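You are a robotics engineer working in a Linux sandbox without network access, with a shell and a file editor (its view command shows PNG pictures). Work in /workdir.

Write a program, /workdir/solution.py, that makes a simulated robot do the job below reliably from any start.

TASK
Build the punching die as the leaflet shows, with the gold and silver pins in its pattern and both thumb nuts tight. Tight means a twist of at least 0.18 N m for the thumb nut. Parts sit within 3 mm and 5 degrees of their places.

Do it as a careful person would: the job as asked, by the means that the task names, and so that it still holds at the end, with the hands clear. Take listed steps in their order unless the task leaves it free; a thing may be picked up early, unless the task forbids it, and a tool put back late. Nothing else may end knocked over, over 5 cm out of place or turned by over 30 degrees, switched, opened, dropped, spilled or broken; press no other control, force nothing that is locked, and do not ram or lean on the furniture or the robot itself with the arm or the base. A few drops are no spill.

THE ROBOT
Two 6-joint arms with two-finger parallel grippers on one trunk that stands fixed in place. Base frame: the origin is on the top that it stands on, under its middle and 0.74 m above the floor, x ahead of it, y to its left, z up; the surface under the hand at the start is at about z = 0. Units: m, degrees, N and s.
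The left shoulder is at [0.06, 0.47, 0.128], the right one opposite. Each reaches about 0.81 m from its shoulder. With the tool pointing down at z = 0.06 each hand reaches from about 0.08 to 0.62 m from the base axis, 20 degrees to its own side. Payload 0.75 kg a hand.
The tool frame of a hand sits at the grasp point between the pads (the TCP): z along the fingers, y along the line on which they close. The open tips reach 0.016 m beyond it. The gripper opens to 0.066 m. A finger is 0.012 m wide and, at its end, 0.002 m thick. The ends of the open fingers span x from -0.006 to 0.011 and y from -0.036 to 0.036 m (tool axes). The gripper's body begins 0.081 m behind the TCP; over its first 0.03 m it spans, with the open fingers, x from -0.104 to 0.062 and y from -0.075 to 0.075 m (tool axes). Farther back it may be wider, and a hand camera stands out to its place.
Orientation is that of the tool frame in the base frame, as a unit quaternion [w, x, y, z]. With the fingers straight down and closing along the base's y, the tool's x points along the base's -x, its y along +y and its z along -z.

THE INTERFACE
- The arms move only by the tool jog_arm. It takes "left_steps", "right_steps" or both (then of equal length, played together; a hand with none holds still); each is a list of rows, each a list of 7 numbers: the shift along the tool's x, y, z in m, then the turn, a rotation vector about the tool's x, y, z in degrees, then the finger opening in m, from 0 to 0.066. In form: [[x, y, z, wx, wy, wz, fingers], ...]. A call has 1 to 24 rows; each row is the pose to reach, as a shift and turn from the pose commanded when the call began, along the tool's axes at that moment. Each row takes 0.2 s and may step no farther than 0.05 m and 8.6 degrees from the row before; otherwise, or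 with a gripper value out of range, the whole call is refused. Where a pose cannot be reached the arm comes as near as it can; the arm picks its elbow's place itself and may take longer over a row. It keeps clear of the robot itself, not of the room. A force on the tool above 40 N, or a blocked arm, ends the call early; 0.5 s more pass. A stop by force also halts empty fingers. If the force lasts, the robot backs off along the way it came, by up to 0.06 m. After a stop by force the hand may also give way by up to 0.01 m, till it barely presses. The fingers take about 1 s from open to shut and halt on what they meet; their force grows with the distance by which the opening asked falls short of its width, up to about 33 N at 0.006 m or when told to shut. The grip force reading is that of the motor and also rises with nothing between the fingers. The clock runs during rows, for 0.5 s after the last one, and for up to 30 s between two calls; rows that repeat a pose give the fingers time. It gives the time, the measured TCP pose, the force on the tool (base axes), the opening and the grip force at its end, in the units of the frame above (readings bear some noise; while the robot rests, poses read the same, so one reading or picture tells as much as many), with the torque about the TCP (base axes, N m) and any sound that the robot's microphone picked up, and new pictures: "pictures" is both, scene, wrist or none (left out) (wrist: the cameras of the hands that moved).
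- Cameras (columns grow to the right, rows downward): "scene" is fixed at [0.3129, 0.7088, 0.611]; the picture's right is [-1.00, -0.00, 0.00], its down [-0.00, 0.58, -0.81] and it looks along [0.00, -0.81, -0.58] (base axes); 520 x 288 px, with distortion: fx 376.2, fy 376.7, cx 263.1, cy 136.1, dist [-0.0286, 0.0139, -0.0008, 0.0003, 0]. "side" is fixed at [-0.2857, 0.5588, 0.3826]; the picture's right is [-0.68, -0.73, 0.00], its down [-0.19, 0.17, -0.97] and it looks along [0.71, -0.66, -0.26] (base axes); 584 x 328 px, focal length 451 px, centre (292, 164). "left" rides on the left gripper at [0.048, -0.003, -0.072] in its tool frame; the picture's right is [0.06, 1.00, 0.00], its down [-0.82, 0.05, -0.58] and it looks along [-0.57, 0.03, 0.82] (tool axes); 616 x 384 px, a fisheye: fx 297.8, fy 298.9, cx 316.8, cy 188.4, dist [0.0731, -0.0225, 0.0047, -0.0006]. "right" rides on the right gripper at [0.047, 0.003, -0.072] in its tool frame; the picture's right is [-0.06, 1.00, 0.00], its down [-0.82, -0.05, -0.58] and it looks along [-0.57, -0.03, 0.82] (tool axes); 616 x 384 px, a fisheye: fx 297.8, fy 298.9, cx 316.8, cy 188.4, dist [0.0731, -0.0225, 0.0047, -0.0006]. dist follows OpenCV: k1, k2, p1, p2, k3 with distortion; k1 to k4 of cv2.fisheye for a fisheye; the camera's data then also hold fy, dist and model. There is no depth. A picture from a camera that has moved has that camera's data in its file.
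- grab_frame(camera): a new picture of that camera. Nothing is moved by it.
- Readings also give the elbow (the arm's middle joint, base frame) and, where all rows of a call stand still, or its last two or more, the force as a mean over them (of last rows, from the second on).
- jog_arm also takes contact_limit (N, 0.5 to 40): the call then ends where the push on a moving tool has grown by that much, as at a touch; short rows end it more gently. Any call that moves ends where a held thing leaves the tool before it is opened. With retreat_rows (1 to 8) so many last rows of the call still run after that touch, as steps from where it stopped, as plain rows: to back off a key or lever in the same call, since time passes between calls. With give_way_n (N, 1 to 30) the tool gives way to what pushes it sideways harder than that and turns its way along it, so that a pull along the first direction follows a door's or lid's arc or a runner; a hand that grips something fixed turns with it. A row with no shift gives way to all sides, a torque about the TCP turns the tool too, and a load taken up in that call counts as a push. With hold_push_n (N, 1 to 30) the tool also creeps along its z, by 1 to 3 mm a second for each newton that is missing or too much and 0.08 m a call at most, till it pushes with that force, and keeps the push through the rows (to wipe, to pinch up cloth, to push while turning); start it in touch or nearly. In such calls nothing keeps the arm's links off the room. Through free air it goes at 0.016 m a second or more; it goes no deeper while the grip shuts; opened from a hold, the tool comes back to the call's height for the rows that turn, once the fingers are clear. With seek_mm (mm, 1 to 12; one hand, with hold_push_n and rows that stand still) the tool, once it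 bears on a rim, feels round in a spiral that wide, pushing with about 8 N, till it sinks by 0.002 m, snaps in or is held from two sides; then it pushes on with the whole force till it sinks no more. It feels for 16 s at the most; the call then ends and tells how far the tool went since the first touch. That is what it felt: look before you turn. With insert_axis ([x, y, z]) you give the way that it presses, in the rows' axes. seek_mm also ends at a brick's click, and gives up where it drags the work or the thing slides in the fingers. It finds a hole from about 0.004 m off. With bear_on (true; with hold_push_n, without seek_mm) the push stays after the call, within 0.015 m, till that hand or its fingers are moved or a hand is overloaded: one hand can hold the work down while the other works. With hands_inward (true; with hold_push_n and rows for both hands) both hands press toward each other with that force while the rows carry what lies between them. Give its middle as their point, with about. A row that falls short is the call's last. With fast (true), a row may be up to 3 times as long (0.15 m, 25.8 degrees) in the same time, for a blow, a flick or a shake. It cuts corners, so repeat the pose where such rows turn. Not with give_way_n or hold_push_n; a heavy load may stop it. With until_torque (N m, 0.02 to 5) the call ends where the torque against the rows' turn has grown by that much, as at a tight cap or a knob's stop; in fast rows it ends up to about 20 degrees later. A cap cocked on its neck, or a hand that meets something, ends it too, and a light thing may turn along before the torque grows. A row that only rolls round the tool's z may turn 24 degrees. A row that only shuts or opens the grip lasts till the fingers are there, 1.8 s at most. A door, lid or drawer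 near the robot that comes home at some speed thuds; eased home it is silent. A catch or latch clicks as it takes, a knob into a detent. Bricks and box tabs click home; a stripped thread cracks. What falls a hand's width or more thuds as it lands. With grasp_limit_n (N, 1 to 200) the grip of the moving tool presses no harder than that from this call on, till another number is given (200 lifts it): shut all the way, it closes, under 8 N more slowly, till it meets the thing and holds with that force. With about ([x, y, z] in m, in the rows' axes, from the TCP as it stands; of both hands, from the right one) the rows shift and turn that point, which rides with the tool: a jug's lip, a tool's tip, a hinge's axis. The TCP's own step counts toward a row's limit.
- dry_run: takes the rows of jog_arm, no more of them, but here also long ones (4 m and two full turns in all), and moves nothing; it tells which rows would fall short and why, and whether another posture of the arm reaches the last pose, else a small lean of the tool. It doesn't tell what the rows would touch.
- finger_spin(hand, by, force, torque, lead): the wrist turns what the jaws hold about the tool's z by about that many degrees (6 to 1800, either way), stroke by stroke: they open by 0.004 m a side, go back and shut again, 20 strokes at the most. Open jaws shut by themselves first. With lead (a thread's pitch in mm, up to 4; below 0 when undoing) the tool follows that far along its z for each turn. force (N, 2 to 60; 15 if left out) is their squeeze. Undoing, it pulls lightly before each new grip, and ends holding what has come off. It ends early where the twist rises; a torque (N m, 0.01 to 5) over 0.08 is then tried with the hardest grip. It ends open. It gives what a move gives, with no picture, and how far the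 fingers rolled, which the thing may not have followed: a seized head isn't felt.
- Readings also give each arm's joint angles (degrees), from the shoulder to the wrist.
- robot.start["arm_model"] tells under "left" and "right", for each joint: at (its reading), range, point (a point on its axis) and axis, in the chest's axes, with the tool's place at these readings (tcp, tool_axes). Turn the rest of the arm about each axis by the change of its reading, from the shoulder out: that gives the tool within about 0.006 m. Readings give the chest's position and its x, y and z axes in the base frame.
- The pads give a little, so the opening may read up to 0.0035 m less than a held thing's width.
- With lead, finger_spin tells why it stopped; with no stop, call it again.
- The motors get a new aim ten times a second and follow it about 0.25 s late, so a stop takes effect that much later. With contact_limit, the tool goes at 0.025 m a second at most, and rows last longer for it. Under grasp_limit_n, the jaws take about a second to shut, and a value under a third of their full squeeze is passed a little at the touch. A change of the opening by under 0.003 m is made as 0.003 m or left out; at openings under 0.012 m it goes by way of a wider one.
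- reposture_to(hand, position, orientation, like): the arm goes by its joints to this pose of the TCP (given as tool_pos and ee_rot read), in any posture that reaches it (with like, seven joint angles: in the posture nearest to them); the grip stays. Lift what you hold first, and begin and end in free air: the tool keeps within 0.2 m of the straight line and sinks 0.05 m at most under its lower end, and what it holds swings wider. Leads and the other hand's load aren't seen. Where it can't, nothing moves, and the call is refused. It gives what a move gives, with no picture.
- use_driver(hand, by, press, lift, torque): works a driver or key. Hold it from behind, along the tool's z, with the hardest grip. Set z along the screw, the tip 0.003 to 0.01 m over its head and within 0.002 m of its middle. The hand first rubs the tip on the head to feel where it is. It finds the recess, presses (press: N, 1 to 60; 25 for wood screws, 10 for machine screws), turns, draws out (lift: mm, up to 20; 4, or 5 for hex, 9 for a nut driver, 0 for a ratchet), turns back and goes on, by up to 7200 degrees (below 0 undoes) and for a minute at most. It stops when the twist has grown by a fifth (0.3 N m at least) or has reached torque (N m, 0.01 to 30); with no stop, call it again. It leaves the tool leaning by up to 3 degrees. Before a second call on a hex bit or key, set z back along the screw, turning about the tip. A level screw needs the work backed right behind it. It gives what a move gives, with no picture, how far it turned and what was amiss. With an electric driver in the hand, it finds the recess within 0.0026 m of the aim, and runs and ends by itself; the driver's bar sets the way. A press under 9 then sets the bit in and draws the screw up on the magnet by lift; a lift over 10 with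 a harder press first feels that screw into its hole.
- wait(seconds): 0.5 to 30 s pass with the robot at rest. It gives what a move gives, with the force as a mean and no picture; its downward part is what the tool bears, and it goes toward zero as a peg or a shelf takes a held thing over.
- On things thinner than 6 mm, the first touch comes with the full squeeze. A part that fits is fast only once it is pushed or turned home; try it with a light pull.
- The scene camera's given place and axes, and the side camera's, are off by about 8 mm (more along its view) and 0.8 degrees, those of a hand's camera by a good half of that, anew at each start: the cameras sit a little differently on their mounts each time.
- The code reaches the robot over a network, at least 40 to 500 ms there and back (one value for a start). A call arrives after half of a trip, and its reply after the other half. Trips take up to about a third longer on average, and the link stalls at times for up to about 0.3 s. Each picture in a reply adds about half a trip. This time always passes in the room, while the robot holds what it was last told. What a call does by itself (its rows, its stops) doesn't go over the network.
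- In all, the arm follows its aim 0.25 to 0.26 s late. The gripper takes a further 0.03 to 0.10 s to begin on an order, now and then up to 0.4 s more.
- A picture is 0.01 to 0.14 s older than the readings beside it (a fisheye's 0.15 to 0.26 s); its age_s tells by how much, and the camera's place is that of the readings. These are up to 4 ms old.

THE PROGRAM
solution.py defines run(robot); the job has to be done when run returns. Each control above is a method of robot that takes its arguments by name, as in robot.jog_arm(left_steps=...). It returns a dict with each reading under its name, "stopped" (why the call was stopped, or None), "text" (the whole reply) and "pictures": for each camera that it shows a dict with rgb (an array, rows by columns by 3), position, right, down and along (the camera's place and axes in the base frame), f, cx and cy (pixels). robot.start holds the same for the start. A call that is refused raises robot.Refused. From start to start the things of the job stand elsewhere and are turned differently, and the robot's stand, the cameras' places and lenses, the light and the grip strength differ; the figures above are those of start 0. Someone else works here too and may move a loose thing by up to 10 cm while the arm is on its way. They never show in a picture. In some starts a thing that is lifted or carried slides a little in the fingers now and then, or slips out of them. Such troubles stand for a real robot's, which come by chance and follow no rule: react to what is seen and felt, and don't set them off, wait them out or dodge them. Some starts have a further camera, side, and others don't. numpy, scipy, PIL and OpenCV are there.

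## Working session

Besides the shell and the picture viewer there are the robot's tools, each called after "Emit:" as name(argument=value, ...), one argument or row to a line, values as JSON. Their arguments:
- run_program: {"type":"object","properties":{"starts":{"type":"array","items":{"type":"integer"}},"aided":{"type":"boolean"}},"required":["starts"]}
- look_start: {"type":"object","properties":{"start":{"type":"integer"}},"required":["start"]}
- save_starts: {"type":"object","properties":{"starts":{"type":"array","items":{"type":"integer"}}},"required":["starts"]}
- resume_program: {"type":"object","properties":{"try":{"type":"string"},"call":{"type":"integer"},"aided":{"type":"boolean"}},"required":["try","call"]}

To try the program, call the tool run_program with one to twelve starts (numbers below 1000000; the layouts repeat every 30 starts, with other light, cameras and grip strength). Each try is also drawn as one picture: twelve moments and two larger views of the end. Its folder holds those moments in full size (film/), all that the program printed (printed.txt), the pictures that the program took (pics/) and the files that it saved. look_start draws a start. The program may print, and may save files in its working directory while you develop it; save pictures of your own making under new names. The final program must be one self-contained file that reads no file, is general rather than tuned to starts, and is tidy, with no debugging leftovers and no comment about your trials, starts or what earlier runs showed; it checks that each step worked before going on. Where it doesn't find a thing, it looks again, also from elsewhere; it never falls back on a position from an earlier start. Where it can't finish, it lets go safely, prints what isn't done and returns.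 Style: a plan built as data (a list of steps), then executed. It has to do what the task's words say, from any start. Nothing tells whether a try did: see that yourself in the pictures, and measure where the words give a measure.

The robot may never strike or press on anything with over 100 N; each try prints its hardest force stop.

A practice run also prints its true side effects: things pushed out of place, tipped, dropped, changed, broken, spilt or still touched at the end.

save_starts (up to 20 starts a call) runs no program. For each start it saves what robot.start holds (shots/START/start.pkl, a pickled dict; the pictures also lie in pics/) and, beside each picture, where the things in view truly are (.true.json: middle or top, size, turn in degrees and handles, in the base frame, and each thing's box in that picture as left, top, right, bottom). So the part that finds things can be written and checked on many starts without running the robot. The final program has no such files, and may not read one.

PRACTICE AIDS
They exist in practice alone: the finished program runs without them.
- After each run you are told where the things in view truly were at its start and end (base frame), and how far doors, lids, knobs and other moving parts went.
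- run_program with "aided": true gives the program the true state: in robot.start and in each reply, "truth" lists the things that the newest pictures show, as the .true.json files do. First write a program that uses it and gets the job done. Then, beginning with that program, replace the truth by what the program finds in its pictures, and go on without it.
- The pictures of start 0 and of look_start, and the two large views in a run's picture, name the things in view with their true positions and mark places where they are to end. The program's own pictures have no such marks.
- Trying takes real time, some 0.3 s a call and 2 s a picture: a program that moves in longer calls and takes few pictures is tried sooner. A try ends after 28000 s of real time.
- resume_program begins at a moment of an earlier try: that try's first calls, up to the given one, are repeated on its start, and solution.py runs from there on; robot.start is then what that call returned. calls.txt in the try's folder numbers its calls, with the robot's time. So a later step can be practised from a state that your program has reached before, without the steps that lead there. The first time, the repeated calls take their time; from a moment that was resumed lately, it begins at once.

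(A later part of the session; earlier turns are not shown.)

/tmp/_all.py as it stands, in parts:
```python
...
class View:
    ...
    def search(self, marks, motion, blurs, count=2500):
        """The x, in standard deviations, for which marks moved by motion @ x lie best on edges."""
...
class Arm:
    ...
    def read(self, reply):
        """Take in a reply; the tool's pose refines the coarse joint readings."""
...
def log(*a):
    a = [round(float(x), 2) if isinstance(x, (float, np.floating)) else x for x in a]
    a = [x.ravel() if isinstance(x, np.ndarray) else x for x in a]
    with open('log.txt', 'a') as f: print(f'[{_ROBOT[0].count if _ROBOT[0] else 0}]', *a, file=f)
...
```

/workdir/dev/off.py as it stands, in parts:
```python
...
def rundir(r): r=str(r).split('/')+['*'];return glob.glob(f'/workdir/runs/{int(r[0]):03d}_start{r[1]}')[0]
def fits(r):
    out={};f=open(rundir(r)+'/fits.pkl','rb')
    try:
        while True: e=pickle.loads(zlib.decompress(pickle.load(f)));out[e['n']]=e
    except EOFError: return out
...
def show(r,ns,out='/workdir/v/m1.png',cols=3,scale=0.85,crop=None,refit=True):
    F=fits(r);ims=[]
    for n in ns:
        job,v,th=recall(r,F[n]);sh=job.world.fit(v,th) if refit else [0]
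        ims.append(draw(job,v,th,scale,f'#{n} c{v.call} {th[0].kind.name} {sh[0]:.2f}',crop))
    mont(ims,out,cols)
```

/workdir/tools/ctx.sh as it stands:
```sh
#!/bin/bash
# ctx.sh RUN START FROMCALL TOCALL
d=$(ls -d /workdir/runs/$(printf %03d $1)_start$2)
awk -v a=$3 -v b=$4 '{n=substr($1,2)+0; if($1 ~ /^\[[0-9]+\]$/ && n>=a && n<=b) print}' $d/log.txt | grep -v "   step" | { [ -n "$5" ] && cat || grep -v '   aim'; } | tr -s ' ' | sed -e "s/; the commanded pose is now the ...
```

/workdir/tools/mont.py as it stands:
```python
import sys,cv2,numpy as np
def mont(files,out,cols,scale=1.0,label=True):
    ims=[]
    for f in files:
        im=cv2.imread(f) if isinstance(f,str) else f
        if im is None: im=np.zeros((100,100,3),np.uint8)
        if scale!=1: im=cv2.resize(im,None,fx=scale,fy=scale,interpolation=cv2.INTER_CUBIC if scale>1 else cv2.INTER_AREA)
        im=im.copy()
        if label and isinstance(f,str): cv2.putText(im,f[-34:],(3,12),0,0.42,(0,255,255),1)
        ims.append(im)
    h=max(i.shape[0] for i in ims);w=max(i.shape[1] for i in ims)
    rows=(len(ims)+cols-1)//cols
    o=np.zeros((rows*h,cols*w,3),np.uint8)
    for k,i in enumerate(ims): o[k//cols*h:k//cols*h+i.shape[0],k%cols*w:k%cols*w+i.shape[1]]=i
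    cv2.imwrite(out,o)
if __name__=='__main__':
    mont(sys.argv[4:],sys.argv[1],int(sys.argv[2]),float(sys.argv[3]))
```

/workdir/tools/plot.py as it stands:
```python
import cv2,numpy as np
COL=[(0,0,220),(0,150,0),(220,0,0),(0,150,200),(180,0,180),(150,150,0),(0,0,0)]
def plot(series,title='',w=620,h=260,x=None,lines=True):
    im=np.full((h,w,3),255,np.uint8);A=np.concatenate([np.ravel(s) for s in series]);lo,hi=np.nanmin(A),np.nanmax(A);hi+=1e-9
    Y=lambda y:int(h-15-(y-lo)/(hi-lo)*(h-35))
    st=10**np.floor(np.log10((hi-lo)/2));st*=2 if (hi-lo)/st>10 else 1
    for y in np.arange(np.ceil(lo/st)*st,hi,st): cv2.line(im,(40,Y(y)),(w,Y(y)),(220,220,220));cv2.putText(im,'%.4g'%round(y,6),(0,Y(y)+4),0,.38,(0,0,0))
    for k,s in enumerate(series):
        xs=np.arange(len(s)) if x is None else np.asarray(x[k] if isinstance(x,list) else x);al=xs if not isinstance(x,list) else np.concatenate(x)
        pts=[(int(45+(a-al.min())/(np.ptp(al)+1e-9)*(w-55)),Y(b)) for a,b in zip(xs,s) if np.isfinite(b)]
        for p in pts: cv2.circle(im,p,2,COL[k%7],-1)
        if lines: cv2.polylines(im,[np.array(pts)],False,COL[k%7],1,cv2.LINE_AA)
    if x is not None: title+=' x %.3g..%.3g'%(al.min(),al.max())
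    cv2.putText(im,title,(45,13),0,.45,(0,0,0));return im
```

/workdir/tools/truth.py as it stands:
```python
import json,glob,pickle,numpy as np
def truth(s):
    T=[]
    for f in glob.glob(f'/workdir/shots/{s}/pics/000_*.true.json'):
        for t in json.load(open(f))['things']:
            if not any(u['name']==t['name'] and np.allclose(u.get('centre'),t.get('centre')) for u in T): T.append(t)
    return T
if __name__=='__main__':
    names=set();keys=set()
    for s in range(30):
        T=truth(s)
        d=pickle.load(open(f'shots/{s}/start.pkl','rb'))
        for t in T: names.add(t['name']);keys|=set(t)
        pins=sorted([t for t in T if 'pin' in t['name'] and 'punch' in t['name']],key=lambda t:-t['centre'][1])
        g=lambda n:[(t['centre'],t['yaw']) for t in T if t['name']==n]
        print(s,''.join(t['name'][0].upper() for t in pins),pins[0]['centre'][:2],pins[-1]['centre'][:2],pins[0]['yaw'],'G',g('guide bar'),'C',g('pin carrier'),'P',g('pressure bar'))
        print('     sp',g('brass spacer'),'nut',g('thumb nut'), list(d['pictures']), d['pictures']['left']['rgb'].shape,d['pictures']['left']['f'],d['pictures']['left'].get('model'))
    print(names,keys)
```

```bash
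cd /workdir && W=160 tools/ctx.sh 22 5 606 690 | grep -v TEXT; python3 - <<'EOF'
exec(open('/workdir/dev/off.py').read())
F=fits('22/5');ns=[n for n in F if 612<F[n]['call']<690 and len(F[n]['things'])==1][:8]+[n for n in F if 590>F[n]['call']>575 and len(F[n]['things'])==1][:1]
show('22/5',ns,cols=3,scale=3,crop=(215,40,420,215))
EOF
```

```text
[606] fit#172 die:0.82 guide :0.68 pin ca:0.96 silver:0.67 gold p:0.70 gold p:0.73 prior 1.3 n 316
[606] mounted 0.67 [-0.03 0.02 0.8 -0. -0. 0. ]
[606] STEP 23 mount silver pin left pin carrier 12.7 8 -29 t 1045.3 real 1049.91 04:15:56
[606] pick silver pin 10.26 [-50.47 38.3 66.58 -0.83 55.05 -8.28]
[608] fit#173 rack:0.96 silver:0.79 prior 0.6 n 169
[610] fit#174 rack:0.97 silver:0.82 prior 0.6 n 136
[613] dip 10.08 told 8.08 left 1.36
[614] dip 10.08 told 9.43 left 1.16
[615] dip 10.08 told 10.59 left -0.84
[616] fit#175 rack:0.94 silver:0.87 prior 0.7 n 132
[616] closed in [-0.07 0.21 1.22 -0.11 -0. 5.49]
[617] grip 11.7
[618] thread silver pin 0.78 [-60.82 25.77 84.04 -9.99 50.42 24.4 ]
[620] fit#176 die:0.61 guide :0.86 pin ca:0.96 gold p:0.71 gold p:0.85 silver:0.80 prior 1.2 n 376
[620] fit#177 silver:0.93 prior 1.8 n 101
[620] held [14.45 -0.26 38.93] [-0.13 1.51 -0.28] w 11.7
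[622] fit#178 die:0.89 guide :0.82 pin ca:0.93 gold p:0.89 gold p:0.50 gold p:0.74 silver:0.66 silver:0.85 prior 1.0 n 322
[639] dip 11.49 told 9.49 left 7.5
[640] dip 11.49 told 12.49 left 7.19
[641] fit#179 silver:0.86 prior 1.4 n 101
[641] held [14.74 -0.06 38.53] [ 0.29 0.2 -0.4 ] w 11.7
[641] dipped 0 [-0.45 -2.45 0.45]
[643] fit#180 die:0.56 guide :0.87 pin ca:0.94 buffer:0.68 silver:0.67 gold p:0.78 gold p:0.80 silver:0.79 prior 1.3 n 450
[643] fit#181 silver:0.90 prior 1.2 n 100
[643] held [15.03 0.38 38.4 ] [ 0.3 0.44 -0.13] w 11.7
[645] fit#182 die:0.83 guide :0.91 pin ca:0.93 gold p:0.83 gold p:0.50 gold p:0.73 silver:0.69 silver:0.77 prior 1.0 n 339
[662] dip 11.75 told 9.75 left 7.56
[663] dip 11.75 told 12.75 left 7.45
[664] fit#183 silver:0.83 prior 1.0 n 100
[664] held [15.16 0.19 38.28] [ 0.12 -0.2 -0.12] w 11.7
[664] dipped 1 [-0.85 1.1 0.47]
[666] fit#184 die:0.58 guide :0.84 pin ca:0.93 buffer:0.70 silver:0.73 gold p:0.69 gold p:0.78 silver:0.81 prior 1.0 n 478
[666] fit#185 silver:0.90 prior 0.5 n 100
[666] held [15.34 0.37 38.25] [ 0.17 0.18 -0.03] w 11.7
[668] fit#186 die:0.87 guide :0.70 pin ca:0.86 gold p:0.82 gold p:0.60 gold p:0.80 silver:0.55 silver:0.84 prior 0.6 n 359
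[685] dip 11.64 told 9.64 left 7.25
[686] dip 11.64 told 12.64 left 7.25
[687] fit#187 silver:0.88 prior 0.8 n 100
[687] held [15.44 0.22 38.08] [ 0.11 -0.15 -0.17] w 11.6
[687] dipped 2 [-1.68 -3.63 0.25]
[689] fit#188 die:0.63 guide :0.82 pin ca:0.89 buffer:0.74 silver:0.55 gold p:0.79 gold p:0.76 silver:0.74 prior 0.9 n 496
[689] fit#189 silver:0.90 prior 0.5 n 100
[689] held [15.66 0.42 37.99] [ 0.22 0.2 -0.09] w 11.6
```

View /workdir/v/m1.png

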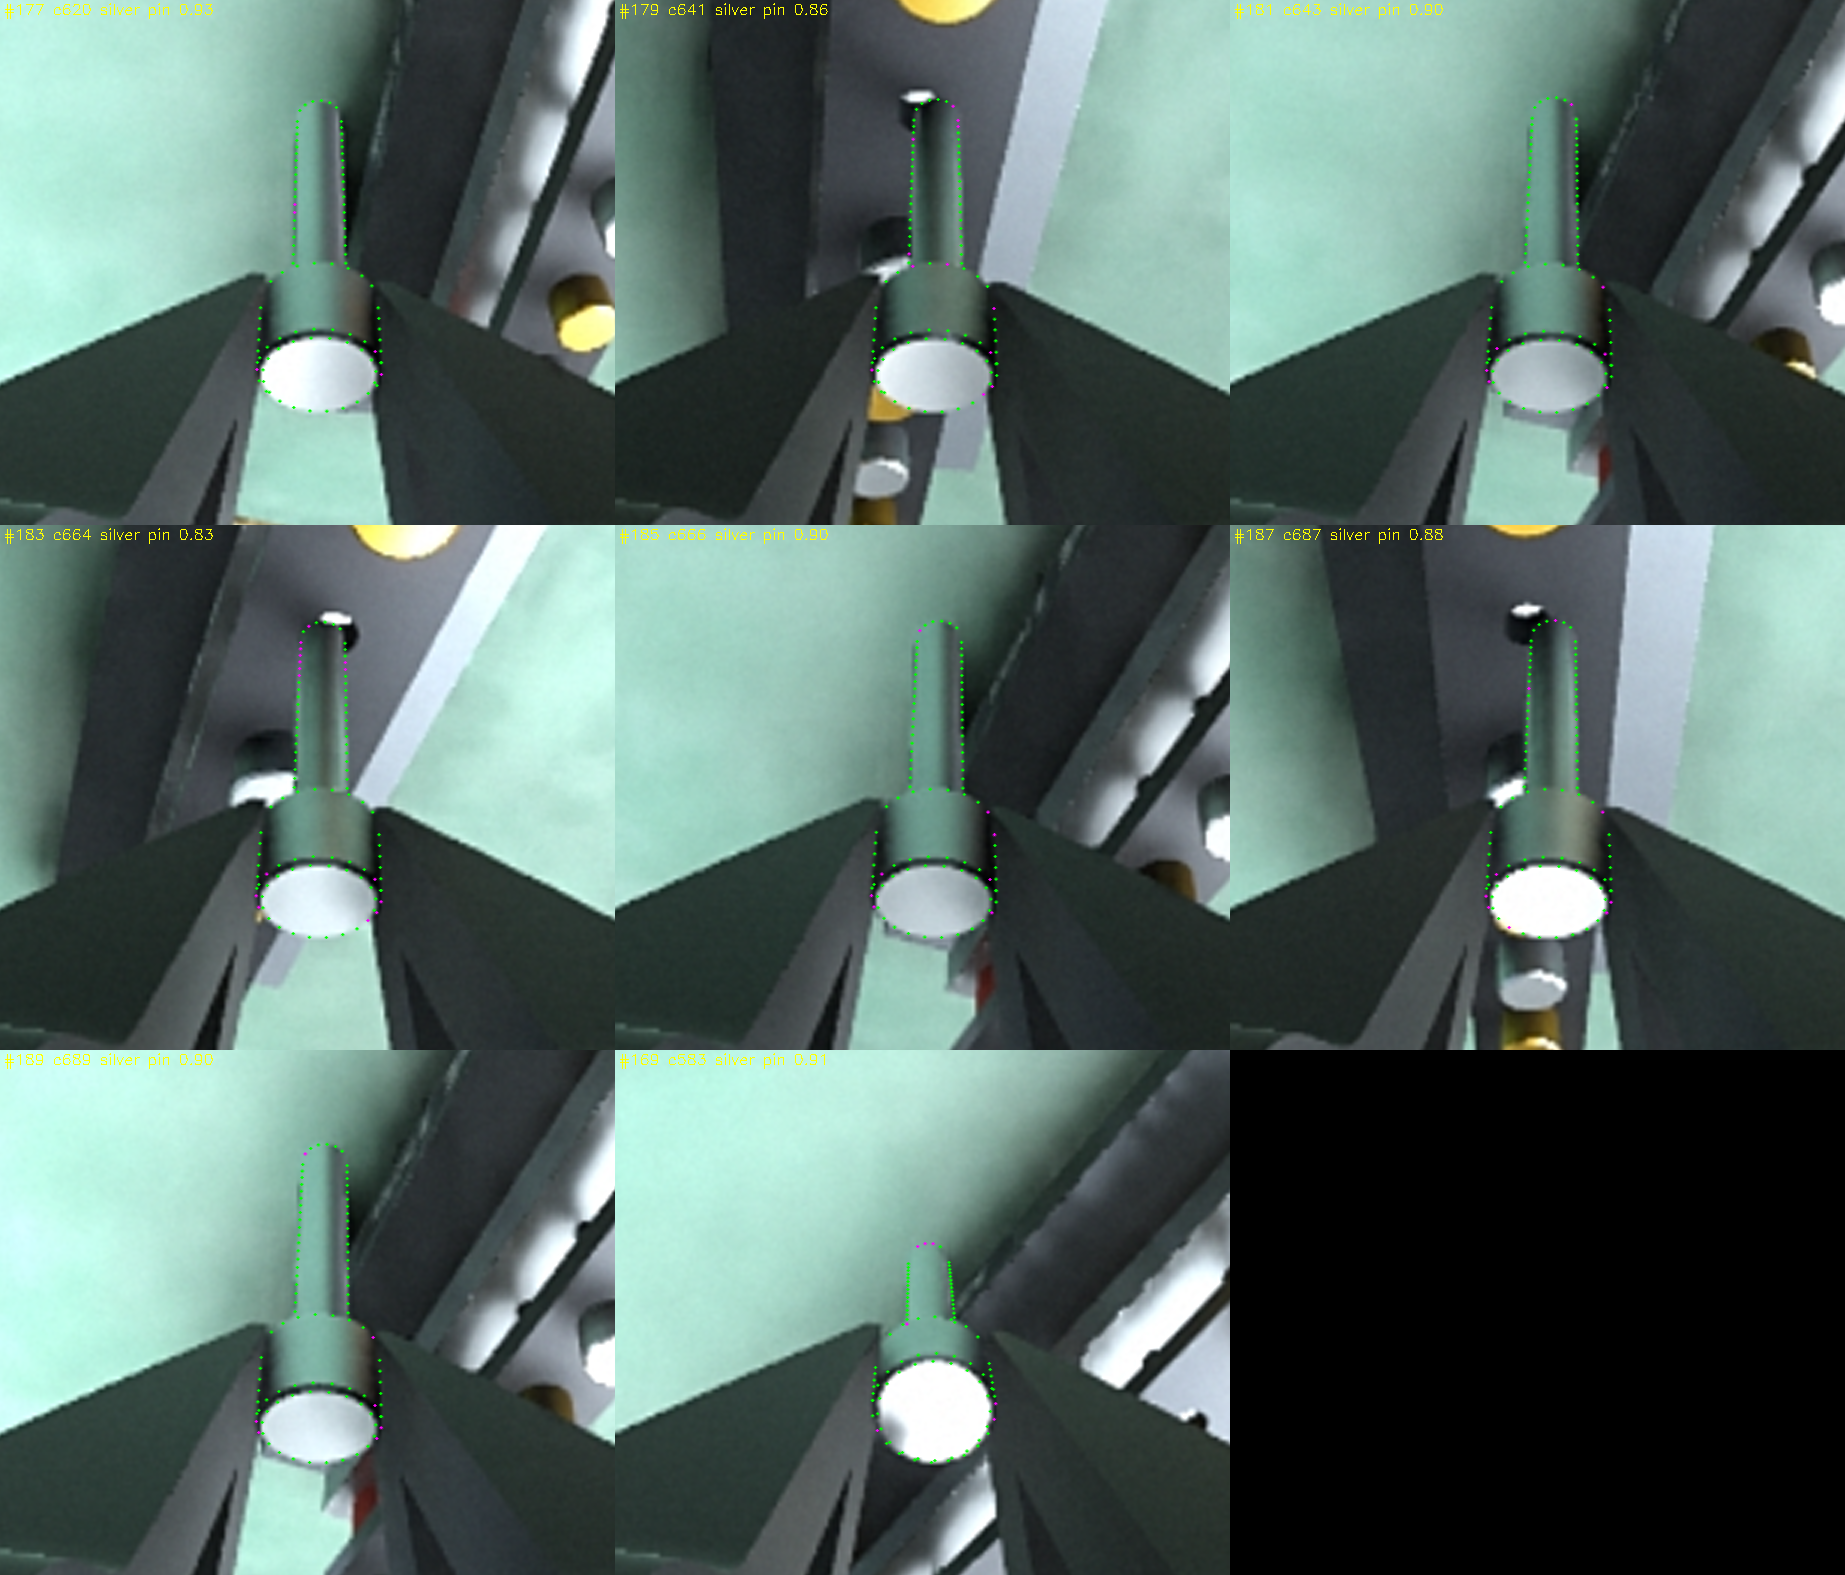

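```bash
cd /workdir && awk '{n=substr($1,2)+0; if(n>=622 && n<=640) print}' runs/022_start5/log.txt | grep -v -E "TEXT|fit" | tr -s ' ' | cut -c1-120; grep TEXT runs/022_start5/log.txt | sed -n '5p;200p' | cut -c1-300; grep -c "" runs/022_start5/log.txt
```

```text
[622] aim [-2.07 -0.26 -0. -0.45 1.87 4.85] 3.7
[622] step [ 0. 0. 0. 0. 0. -5.7]
[623] aim [ 0.99 0.35 0. 0.17 -1.18 -3.74] 3.56
[623] step [ 0. 0. -0. 0. 0. 2.89]
[624] aim [-1.97 -0.21 0. -0.4 1.65 4.14] 3.61
[624] step [ 0. 0. 0. 0. 0. -5.4]
[625] aim [ 0.91 0.68 0. 0.3 -1.42 -4.62] 3.79
[625] step [0. 0. 0. 0.28 0. 0.12]
[626] aim [-1.64 -0.18 0. -0.18 0.63 0.58] 3.55
[626] step [ 0. 0. 0. 0. 0. -4.4]
[627] aim [ 0.97 -0.19 0. 0.25 -2.23 -7.69] 3.5
[627] step [ 0. 0. 0. 0. -0.13 2.21]
[628] aim [-1.58 0.4 0. -0.01 0.36 -0.37] 4.05
[628] step [ 0. 0. 0. -0.3 0.27 0. ]
[629] aim [-1.29 -0.28 0. -0.17 0.35 -0.08] 3.84
[629] step [ 0. 0. 0. 0. 0. -3.5]
[630] aim [ 1.31 0.03 0. 0.27 -2.26 -7.5 ] 3.87
[630] step [ 0. 0. 0. 0. -0.1 3.29]
[631] aim [-2.17 0.32 0. -0.02 0.94 1.13] 3.65
[631] step [ 0. 0. 0. -0.42 0.32 -0.23]
[632] aim [ 1.8 0.64 0. 0.28 -1.26 -3.42] 3.81
[632] step [ 0. 0. -0. 0.4 0. 1.23]
[633] aim [-1.11 -0.41 -0. -0.33 1.39 3.64] 3.78
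[633] step [ 0. 0. 0. -0.24 0. -0.96]
[634] aim [ 1.28 0.36 0. 0.17 -0.76 -1.95] 3.91
[634] step [ 0. 0. -0. 0. 0. 3.57]
[635] aim [-1.19 0.2 0. -0.4 2.43 7.47] 4.14
[635] step [ 0. 0. 0. 0. 0. -3.38]
[636] aim [ 0.67 0.55 0. 0.13 -0.18 -0.41] 4.31
[636] step [ 0. 0. 0. 0.25 0. -0.43]
[637] aim [ 1.39 0.43 0. 0.36 -1.71 -5.43] 4.29
[637] step [ 0. 0. -0. 0. 0. 4.02]
[639] dip 11.49 told 9.49 left 7.5
[640] dip 11.49 told 12.49 left 7.19
[282] TEXT jog_arm {'pictures': 'none'} ['stops so far: 1, the hardest at 52 N'] None
[477] TEXT jog_arm {'pictures': 'wrist'} ['stops so far: 1, the hardest at 52 N'] None
2556
```

```bash
cd /workdir && cat > /tmp/j.py <<'EOF'
exec(open('/workdir/dev/off.py').read())
M=pickle.load(open(rundir('22/5')+'/moves.pkl','rb'))
for m in M:
    if m['hand']=='left' and (575<=m['call']<=632 and m['call']%2 or m['call']<575 and m['call']%12==0):
        print(m['call'],len(m['rows']),'j5 %.1f->%.1f'%(m['before'][5],m['after'][5]),'told-after',m['rows'][-1]-m['after'],m.get('leads',np.zeros((2,6)))[:,5], m.get('way',[0]*6)[5])
EOF
python3 /tmp/j.py
```

```text
36 14 j5 -69.6->-55.1 told-after [-0.05 -1.37 -0.09  0.07  0.36 -0.1 ] [-0.15  0.11] 1.0
48 4 j5 6.0->6.0 told-after [-0.02 -0.12 -0.47 -0.05  0.12 -0.02] [0. 0.] 0
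60 15 j5 5.4->5.1 told-after [-0.11 -0.28  0.11  0.04 -0.47 -0.2 ] [-0.04 -0.07] -1.0
192 2 j5 4.3->4.3 told-after [ 0.17 -1.13 -0.25  0.31 -0.33 -0.31] [ 0.18 -0.24] -1.0
216 4 j5 5.6->5.6 told-after [ 0.14 -0.47 -0.54  0.15 -0.01  0.01] [0. 0.] 0
372 4 j5 -2.4->-3.1 told-after [ 0.41 -2.41  0.22 -0.15 -0.47 -0.24] [ 0.51 -0.51] -1.0
384 7 j5 -3.5->-2.5 told-after [ 0.32 -2.7  -1.55  0.07  0.73  0.1 ] [ 1.05 -0.85] 1.0
396 2 j5 2.0->1.3 told-after [ 0.32 -1.62 -0.48  0.18  0.06 -0.6 ] [ 1.77 -1.21] -1.0
408 3 j5 0.9->1.1 told-after [ 0.34 -0.38 -0.5  -0.    0.06  0.25] [0. 0.] 0
432 2 j5 5.2->1.0 told-after [ 0.33 -1.65 -0.57 -0.07 -0.03 -0.03] [ 3.21 -2.11] -1.0
575 4 j5 2.9->-3.1 told-after [ 0.49 -2.83 -0.14 -0.26 -0.11 -0.14] [ 3.57 -2.29] -1.0
577 5 j5 -3.2->-2.5 told-after [ 0.37 -0.45 -0.73 -0.05  0.22  0.05] [0. 0.] 0
581 7 j5 -2.0->-1.4 told-after [ 0.4  -2.72 -1.13 -0.07  0.25  0.13] [ 3.75 -2.29] 0.0
587 2 j5 1.6->-0.8 told-after [ 0.37 -2.67 -0.56  0.14  0.09 -0.18] [ 4.11 -2.47] -1.0
589 2 j5 3.5->1.0 told-after [ 0.36 -1.62 -0.61 -0.02  0.15 -0.28] [ 4.29 -2.65] -1.0
591 2 j5 5.5->2.5 told-after [ 0.33 -1.62 -0.51  0.04 -0.27 -0.04] [ 4.47 -2.83] -1.0
593 2 j5 -0.4->0.3 told-after [ 0.36 -1.61 -0.51 -0.08 -0.24  0.3 ] [ 4.83 -2.83] 0.0
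595 2 j5 -2.4->2.6 told-after [ 0.37 -1.62 -0.47  0.08 -0.16  0.17] [ 5.01 -2.83] 1.0
597 5 j5 7.7->8.7 told-after [ 0.35 -0.64 -0.53 -0.05 -0.1  -0.11] [0. 0.] 0
599 8 j5 8.7->-2.7 told-after [ 0.37 -0.77 -0.07 -0.24 -0.33 -0.16] [ 5.01 -3.19] -1.0
601 2 j5 -2.1->-2.0 told-after [ 0.37 -0.33 -0.52  0.03 -0.1   0.21] [0. 0.] 0
603 2 j5 -2.0->-2.0 told-after [ 0.38 -0.03 -0.45  0.04 -0.14  0.22] [0. 0.] 0
605 5 j5 -1.3->-0.6 told-after [ 0.46 -2.83 -0.81 -0.11 -0.02  0.26] [ 5.01 -3.19] 0.0
607 14 j5 -0.6->-10.9 told-after [ 0.54 -0.48 -0.4  -0.12 -0.26 -0.2 ] [ 5.01 -3.19] -1.0
609 4 j5 -10.9->-3.0 told-after [ 0.36 -0.77  0.01  0.01 -0.53 -0.05] [ 5.19 -3.19] 1.0
611 2 j5 -2.9->-9.5 told-after [ 0.38 -2.92 -0.53 -0.11 -0.1  -0.05] [ 5.19 -3.37] -1.0
613 5 j5 -3.6->-2.7 told-after [ 0.38 -0.69 -0.53  0.06  0.04  0.02] [0. 0.] 0
615 2 j5 -2.7->-2.7 told-after [ 0.37 -0.64 -0.56  0.04  0.03  0.03] [0. 0.] 0
617 2 j5 -2.7->-1.8 told-after [ 0.4  -1.72 -0.49 -0.14 -0.27  0.02] [0. 0.] 0
619 19 j5 3.9->20.3 told-after [ 0.3  -0.54 -0.11 -0.04 -0.42  0.01] [ 5.37 -3.55] 1.0
621 6 j5 20.3->29.7 told-after [ 0.58 -0.67  0.06 -0.36 -0.48  0.35] [ 5.37 -3.73] 1.0
623 3 j5 29.7->20.6 told-after [ 0.4  -1.72 -0.5   0.01 -0.24 -0.51] [ 5.37 -3.91] -1.0
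625 3 j5 28.9->19.7 told-after [ 0.4  -1.69 -0.51  0.01 -0.15 -0.23] [ 5.55 -4.09] -1.0
627 3 j5 25.1->16.3 told-after [ 0.4  -1.71 -0.47 -0.17 -0.4   0.14] [ 5.73 -4.27] -1.0
629 2 j5 24.1->24.4 told-after [ 0.39 -1.72 -0.47 -0.43 -0.01  0.43] [ 5.91 -4.45] 0.0
631 3 j5 16.5->25.7 told-after [ 0.39 -1.67 -0.66 -0.13  0.04  0.16] [ 6.09 -4.45] 1.0
```

```bash
cd /workdir
for s in 1 2 5 6 7 8 9 11 12 13; do grep TEXT runs/022_start$s/log.txt | grep -v -E "finger_spin" | sed -e "s/'stops so far[^']*'//" -e "s/TEXT jog_arm {[^}]*}//" | grep -v "\[\] None" | cut -c1-170 | sed "s/^/$s /"; done; cat > /tmp/j.py <<'EOF'
exec(open('/workdir/dev/off.py').read())
def tr(r):
    f=open(rundir(r)+'/truth.pkl','rb');out=[]
    try:
        while True: out.append(pickle.load(f))
    except EOFError: return out
for r,nm,a,b in (('22/5','guide',118,135),('22/5','carrier',255,290),('22/6','carrier',243,262),('22/9','guide',122,140)):
    print('==',r,nm);last=None
    for c,t in tr(r):
        if a<=c<=b:
            for th in t:
                if nm in th['name']:
                    s=str([th.get(k) for k in('centre','yaw','tilt')])
                    if s!=last: print(c,s[:250])
                    last=s
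    M=pickle.load(open(rundir(r)+'/moves.pkl','rb'))
    print([(m['call'],round(m['w'],1),m['F'][2]) for m in M if a<=m['call']<=a+15 and m['grip']==0])
EOF
python3 /tmp/j.py
```

```text
2 [575]  ['stopped in row 3 (left hand): the held thing left the tool; the commanded pose is now the measured one'] stopped in row 3 (left hand): the held thing left the to
5 [121]  ['stopped in row 1 (right hand): the held thing left the tool; the commanded pose is now the measured one'] stopped in row 1 (right hand): the held thing left the 
5 [269]  ['stopped in row 13 (right hand): the held thing left the tool; the commanded pose is now the measured one'] stopped in row 13 (right hand): the held thing left th
5 [280]  [, 'stopped in row 7 (right hand): the force on the tool passed its limit at 52 N (the readings are from after the stop); the commanded pose is now the measured on
5 [1132]  [, 'stopped in row 4 (left hand): the held thing left the tool; the commanded pose is now the measured one'] stopped in row 4 (left hand): the held thing left the
6 [248]  ['stopped in row 6 (right hand): the held thing left the tool; the commanded pose is now the measured one'] stopped in row 6 (right hand): the held thing left the 
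6 [656]  ['heard: thud', 'stopped in row 5 (left hand): the held thing left the tool; the commanded pose is now the measured one'] stopped in row 5 (left hand): the held th
9 [127]  ['stopped in row 6 (right hand): the held thing left the tool; the commanded pose is now the measured one'] stopped in row 6 (right hand): the held thing left the 
13 [772]  ['stopped in row 4 (right hand): the held thing left the tool; the commanded pose is now the measured one'] stopped in row 4 (right hand): the held thing left the 
== 22/5 guide
118 [[0.296, -0.259, 0.019], -22.0, 0]
[(119, 29.7, -0.9), (120, 29.7, -6.2)]
== 22/5 carrier
256 [[0.256, -0.36, 0.016], -22.0, 0]
268 [[0.259, -0.358, 0.064], -22.0, 1]
275 [[0.299, -0.198, 0.004], -23.0, 0]
[(266, 25.5, -0.3), (267, 25.5, -5.6), (269, 0.0, 0.7)]
== 22/6 carrier
243 [[0.337, -0.324, 0.016], 7.0, 0]
254 [[0.338, -0.323, 0.016], 12.0, 0]
[(247, 25.5, 0.2), (248, 0.0, -3.1)]
== 22/9 guide
122 [[0.279, -0.278, 0.019], 13.0, 0]
[(126, 29.7, -0.4), (127, 0.0, 0.2)]
```

```bash
cd /workdir && cat > /tmp/j.py <<'EOF'
import re,glob,numpy as np
for d in sorted(glob.glob('/workdir/runs/0[12][0-9]_start*')):
    if not 15<=int(d.split('/')[-1][:3])<=22: continue
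    try: L=open(d+'/log.txt').read().split('\n')
    except: continue
    step='';n=0;prev='';out=[]
    for l in L:
        if 'STEP' in l: step=' '.join(l.split()[2:6])
        m=re.search(r'held \[(.*?)\] \[(.*?)\]',l)
        if m:
            n+=1;dl=np.array(m[2].split(),float).reshape(-1,3)
            if np.linalg.norm(dl.mean(0))>1.8: out.append(f"{l.split()[0]} {step} {dl.mean(0).round(1)}")
    print(d.split('/')[-1],n,out[:8])
EOF
python3 /tmp/j.py | cut -c1-420
```

```text
015_start10 0 []
016_start10 0 []
017_start1 0 []
017_start2 0 []
017_start3 0 []
017_start4 0 []
018_start1 0 []
018_start2 0 []Traceback (most recent call last):
  File "/tmp/j.py", line 11, in <module>
    n+=1;dl=np.array(m[2].split(),float).reshape(-1,3)
            ~~~~~~~~^^^^^^^^^^^^^^^^^^^^
ValueError: could not convert string to float: '[-0.08'
```

```bash
cd /workdir && sed -i "s/dl=np.array(m\[2\].split(),float)/dl=np.array(m[2].replace('[','').split(),float)/; s/15<=int/19<=int/" /tmp/j.py && python3 /tmp/j.py | cut -c1-400
```

```text
021_start13 0 []
021_start2 0 []
021_start35 0 []
021_start43 0 []
021_start5 0 []
021_start6 0 []
021_start64 0 []
021_start68 0 []
022_start1 56 ['[308] 16 mount gold pin [1.7 0.4 1.1]']
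022_start11 55 ['[676] 26 mount thumb nut [-0.2 -0.1  5.9]', '[685] 26 mount thumb nut [1.8 0.  1.1]']
022_start12 58 ['[314] 16 mount gold pin [ 1.9 -0.6  0.9]']
022_start13 65 ['[326] 17 mount gold pin [0.7 0.  1.9]', '[764] 26 mount thumb nut [-0.5  0.   3.3]']
022_start2 54 ['[549] 25 mount thumb nut [0.3 0.  2.7]', '[565] 25 mount thumb nut [-0.2  0.1  2.9]']
022_start5 85 ['[304] 15 mount pin carrier [1.  0.4 2.9]', '[992] 23 mount silver pin [ 1.8 -0.2  0.6]']
022_start6 50 ['[272] 15 mount pin carrier [ 0.1 -0.1  2.2]', '[650] 25 mount thumb nut [0.3 0.  3.2]']
022_start7 53 ['[234] 14 mount buffer right [-1.5 -0.1 -1.1]', '[630] 26 mount thumb nut [-1.5  0.  -1.4]']
022_start8 12 []
022_start9 11 []
```

```bash
cd /workdir && cat > /tmp/j.py <<'EOF'
import re,glob,pickle,numpy as np
def tr(d):
    f=open(d+'/truth.pkl','rb');out={}
    try:
        while True: c,t=pickle.load(f);out[c]=t
    except EOFError: return out
Y={16:88.9,17:38.1,18:-88.9,19:-38.1,20:-63.5,21:-12.7,22:63.5,23:12.7}
for s in (1,2,5,6,7,11,12,13):
    d=f'/workdir/runs/022_start{s}';T=tr(d);out=[]
    for l in open(d+'/log.txt'):
        if 'STEP' in l: st=int(l.split()[2]);seat=None
        if 'seated' in l: seat=float(l.split()[2])
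        m=re.search(r'\[(\d+)\] mounted (\S+) \[(.*?)\]',l)
        if m:
            z=float(m[3].split()[2]);tz=''
            if st in Y:
                c=[t for t in T[int(m[1])] if 'pin' in t['name'] and 'carrier' not in t['name'] and abs(t['centre'][1]*1000+25-Y[st])<8 and abs(t['centre'][0]-.297)<.02]
                tz=f"/t{c[0]['centre'][2]*1000-(50 if st<20 else 52):.0f}" if c else '/t?'
            out.append(f"{st}:{float(m[2]):.2f},s{seat if seat is None else round(seat,1)},z{z:.1f}{tz}")
    print(s,' '.join(out))
EOF
python3 /tmp/j.py
```

```text
1 10:0.76,s0.6,z-1.4 11:0.71,s-0.0,z-1.7 12:0.97,s-0.2,z0.1 13:0.72,s0.6,z-0.5 14:0.63,s-0.2,z-2.0 15:0.48,s14.0,z7.1 16:0.25,s0.3,z-0.5/t? 17:0.74,s2.6,z0.1/t0 18:0.66,s1.2,z0.2/t0 19:0.70,s0.9,z1.8/t0 20:0.70,s1.0,z1.5/t0 21:0.69,s0.8,z1.8/t0 22:0.63,s0.7,z-0.4/t0 23:0.77,s3.8,z0.4/t0 24:0.73,s5.3,z5.0 25:0.92,sNone,z-0.6 26:0.93,sNone,z-0.3
2 10:0.67,s0.7,z-0.0 11:0.76,s0.3,z-1.6 12:0.98,s0.5,z0.4 13:0.67,s0.2,z-1.4 14:0.53,s0.6,z-2.4 15:0.86,s-0.2,z-0.2 16:0.78,s1.6,z0.6/t0 17:0.72,s0.7,z0.7/t0 18:0.70,s1.2,z0.8/t0 19:0.66,s0.7,z-0.2/t0 20:0.71,s2.2,z1.7/t0 21:0.66,s1.0,z1.0/t0 22:0.78,s0.8,z1.4/t0 23:0.88,s2.1,z0.3/t0 24:0.63,s-0.6,z-0.8
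5 10:0.81,s0.7,z-0.7 11:0.81,s0.5,z0.1 12:0.89,s-3.1,z0.1 13:0.81,s0.1,z-2.2 14:0.67,s0.0,z-2.6 15:0.91,s-1.2,z0.4 16:0.60,s3.1,z-1.0/t0 17:0.55,s2.4,z-0.5/t0 18:0.62,s1.9,z1.5/t0 19:0.67,s0.6,z-0.3/t0 20:0.68,s1.4,z1.1/t0 21:0.69,s2.6,z0.5/t0 22:0.67,s1.9,z0.8/t0 23:0.18,s2.9,z2.7/t? 24:0.72,s7.0,z-0.1
6 10:0.80,s0.5,z-0.0 11:0.66,s0.8,z-1.4 12:0.98,s1.1,z0.3 13:0.78,s0.1,z-2.1 14:0.70,s0.1,z-1.9 15:0.89,s0.4,z-0.3 16:0.82,s0.8,z0.9/t0 17:0.71,s1.3,z0.7/t0 18:0.76,s1.3,z2.7/t0 19:0.83,s0.7,z1.1/t0 20:0.74,s1.7,z0.8/t0 21:0.82,s1.4,z1.5/t0 22:0.71,s1.1,z1.1/t0 23:0.82,s0.7,z0.4/t0 24:0.73,s5.2,z5.5
7 10:0.76,s1.1,z-1.0 11:0.81,s0.7,z-1.9 12:0.98,s0.8,z0.3 13:0.72,s0.5,z0.5 14:0.67,s0.4,z-1.3 15:0.90,s0.1,z0.1 16:0.81,s2.1,z0.4/t0 17:0.79,s0.7,z0.5/t0 18:0.70,s0.6,z0.7/t0 19:0.77,s1.2,z0.9/t0 20:0.66,s0.9,z0.9/t0 21:0.75,s0.7,z1.3/t0 22:0.74,s0.9,z0.3/t0 23:0.66,s5.6,z0.7/t0 24:0.78,s4.5,z4.8 25:0.89,sNone,z-0.6 26:0.96,sNone,z-0.2
11 10:0.75,s0.6,z-0.8 11:0.79,s0.8,z-2.2 12:0.98,s-1.7,z0.2 13:0.53,s0.3,z-1.4 14:0.66,s0.7,z-1.1 15:0.88,s-2.6,z-0.1 16:0.68,s2.9,z0.7/t0 17:0.74,s1.9,z2.0/t0 18:0.59,s3.0,z0.3/t0 19:0.73,s0.7,z-0.0/t0 20:0.67,s1.4,z0.5/t0 21:0.66,s1.3,z1.1/t0 22:0.69,s0.8,z0.8/t0 23:0.71,s4.1,z1.1/t0 24:0.61,s0.6,z-0.9 25:0.93,sNone,z-0.4 26:0.93,sNone,z0.1
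12 10:0.79,s1.2,z-1.7 11:0.79,s0.4,z-1.0 12:0.98,s0.9,z0.6 13:0.79,s0.7,z-2.3 14:0.74,s-0.1,z-2.0 15:0.25,s17.4,z1.2 16:0.32,s1.1,z0.7/t? 17:0.64,s0.8,z0.5/t0 18:0.69,s0.7,z1.5/t0 19:0.71,s2.2,z0.6/t0 20:0.65,s1.1,z0.4/t0 21:0.60,s1.2,z0.4/t0 22:0.66,s0.7,z0.1/t0 23:0.80,s3.2,z0.7/t0 24:0.85,s0.7,z-0.3 25:0.92,sNone,z0.6 26:0.92,sNone,z-0.6
13 10:0.69,s0.6,z-1.3 11:0.70,s0.9,z0.4 12:0.98,s0.8,z0.6 13:0.64,s0.4,z-0.2 14:0.57,s0.8,z-1.0 15:0.41,s12.7,z5.1 16:0.65,s4.6,z3.0/t3 17:0.68,s0.7,z1.6/t0 18:0.64,s1.5,z0.0/t0 19:0.67,s1.4,z0.5/t0 20:0.59,s1.5,z0.2/t0 21:0.67,s1.8,z-0.4/t0 22:0.71,s1.1,z0.5/t0 23:0.74,s0.6,z0.8/t0 24:0.64,s3.1,z2.4 25:0.94,sNone,z0.5
```

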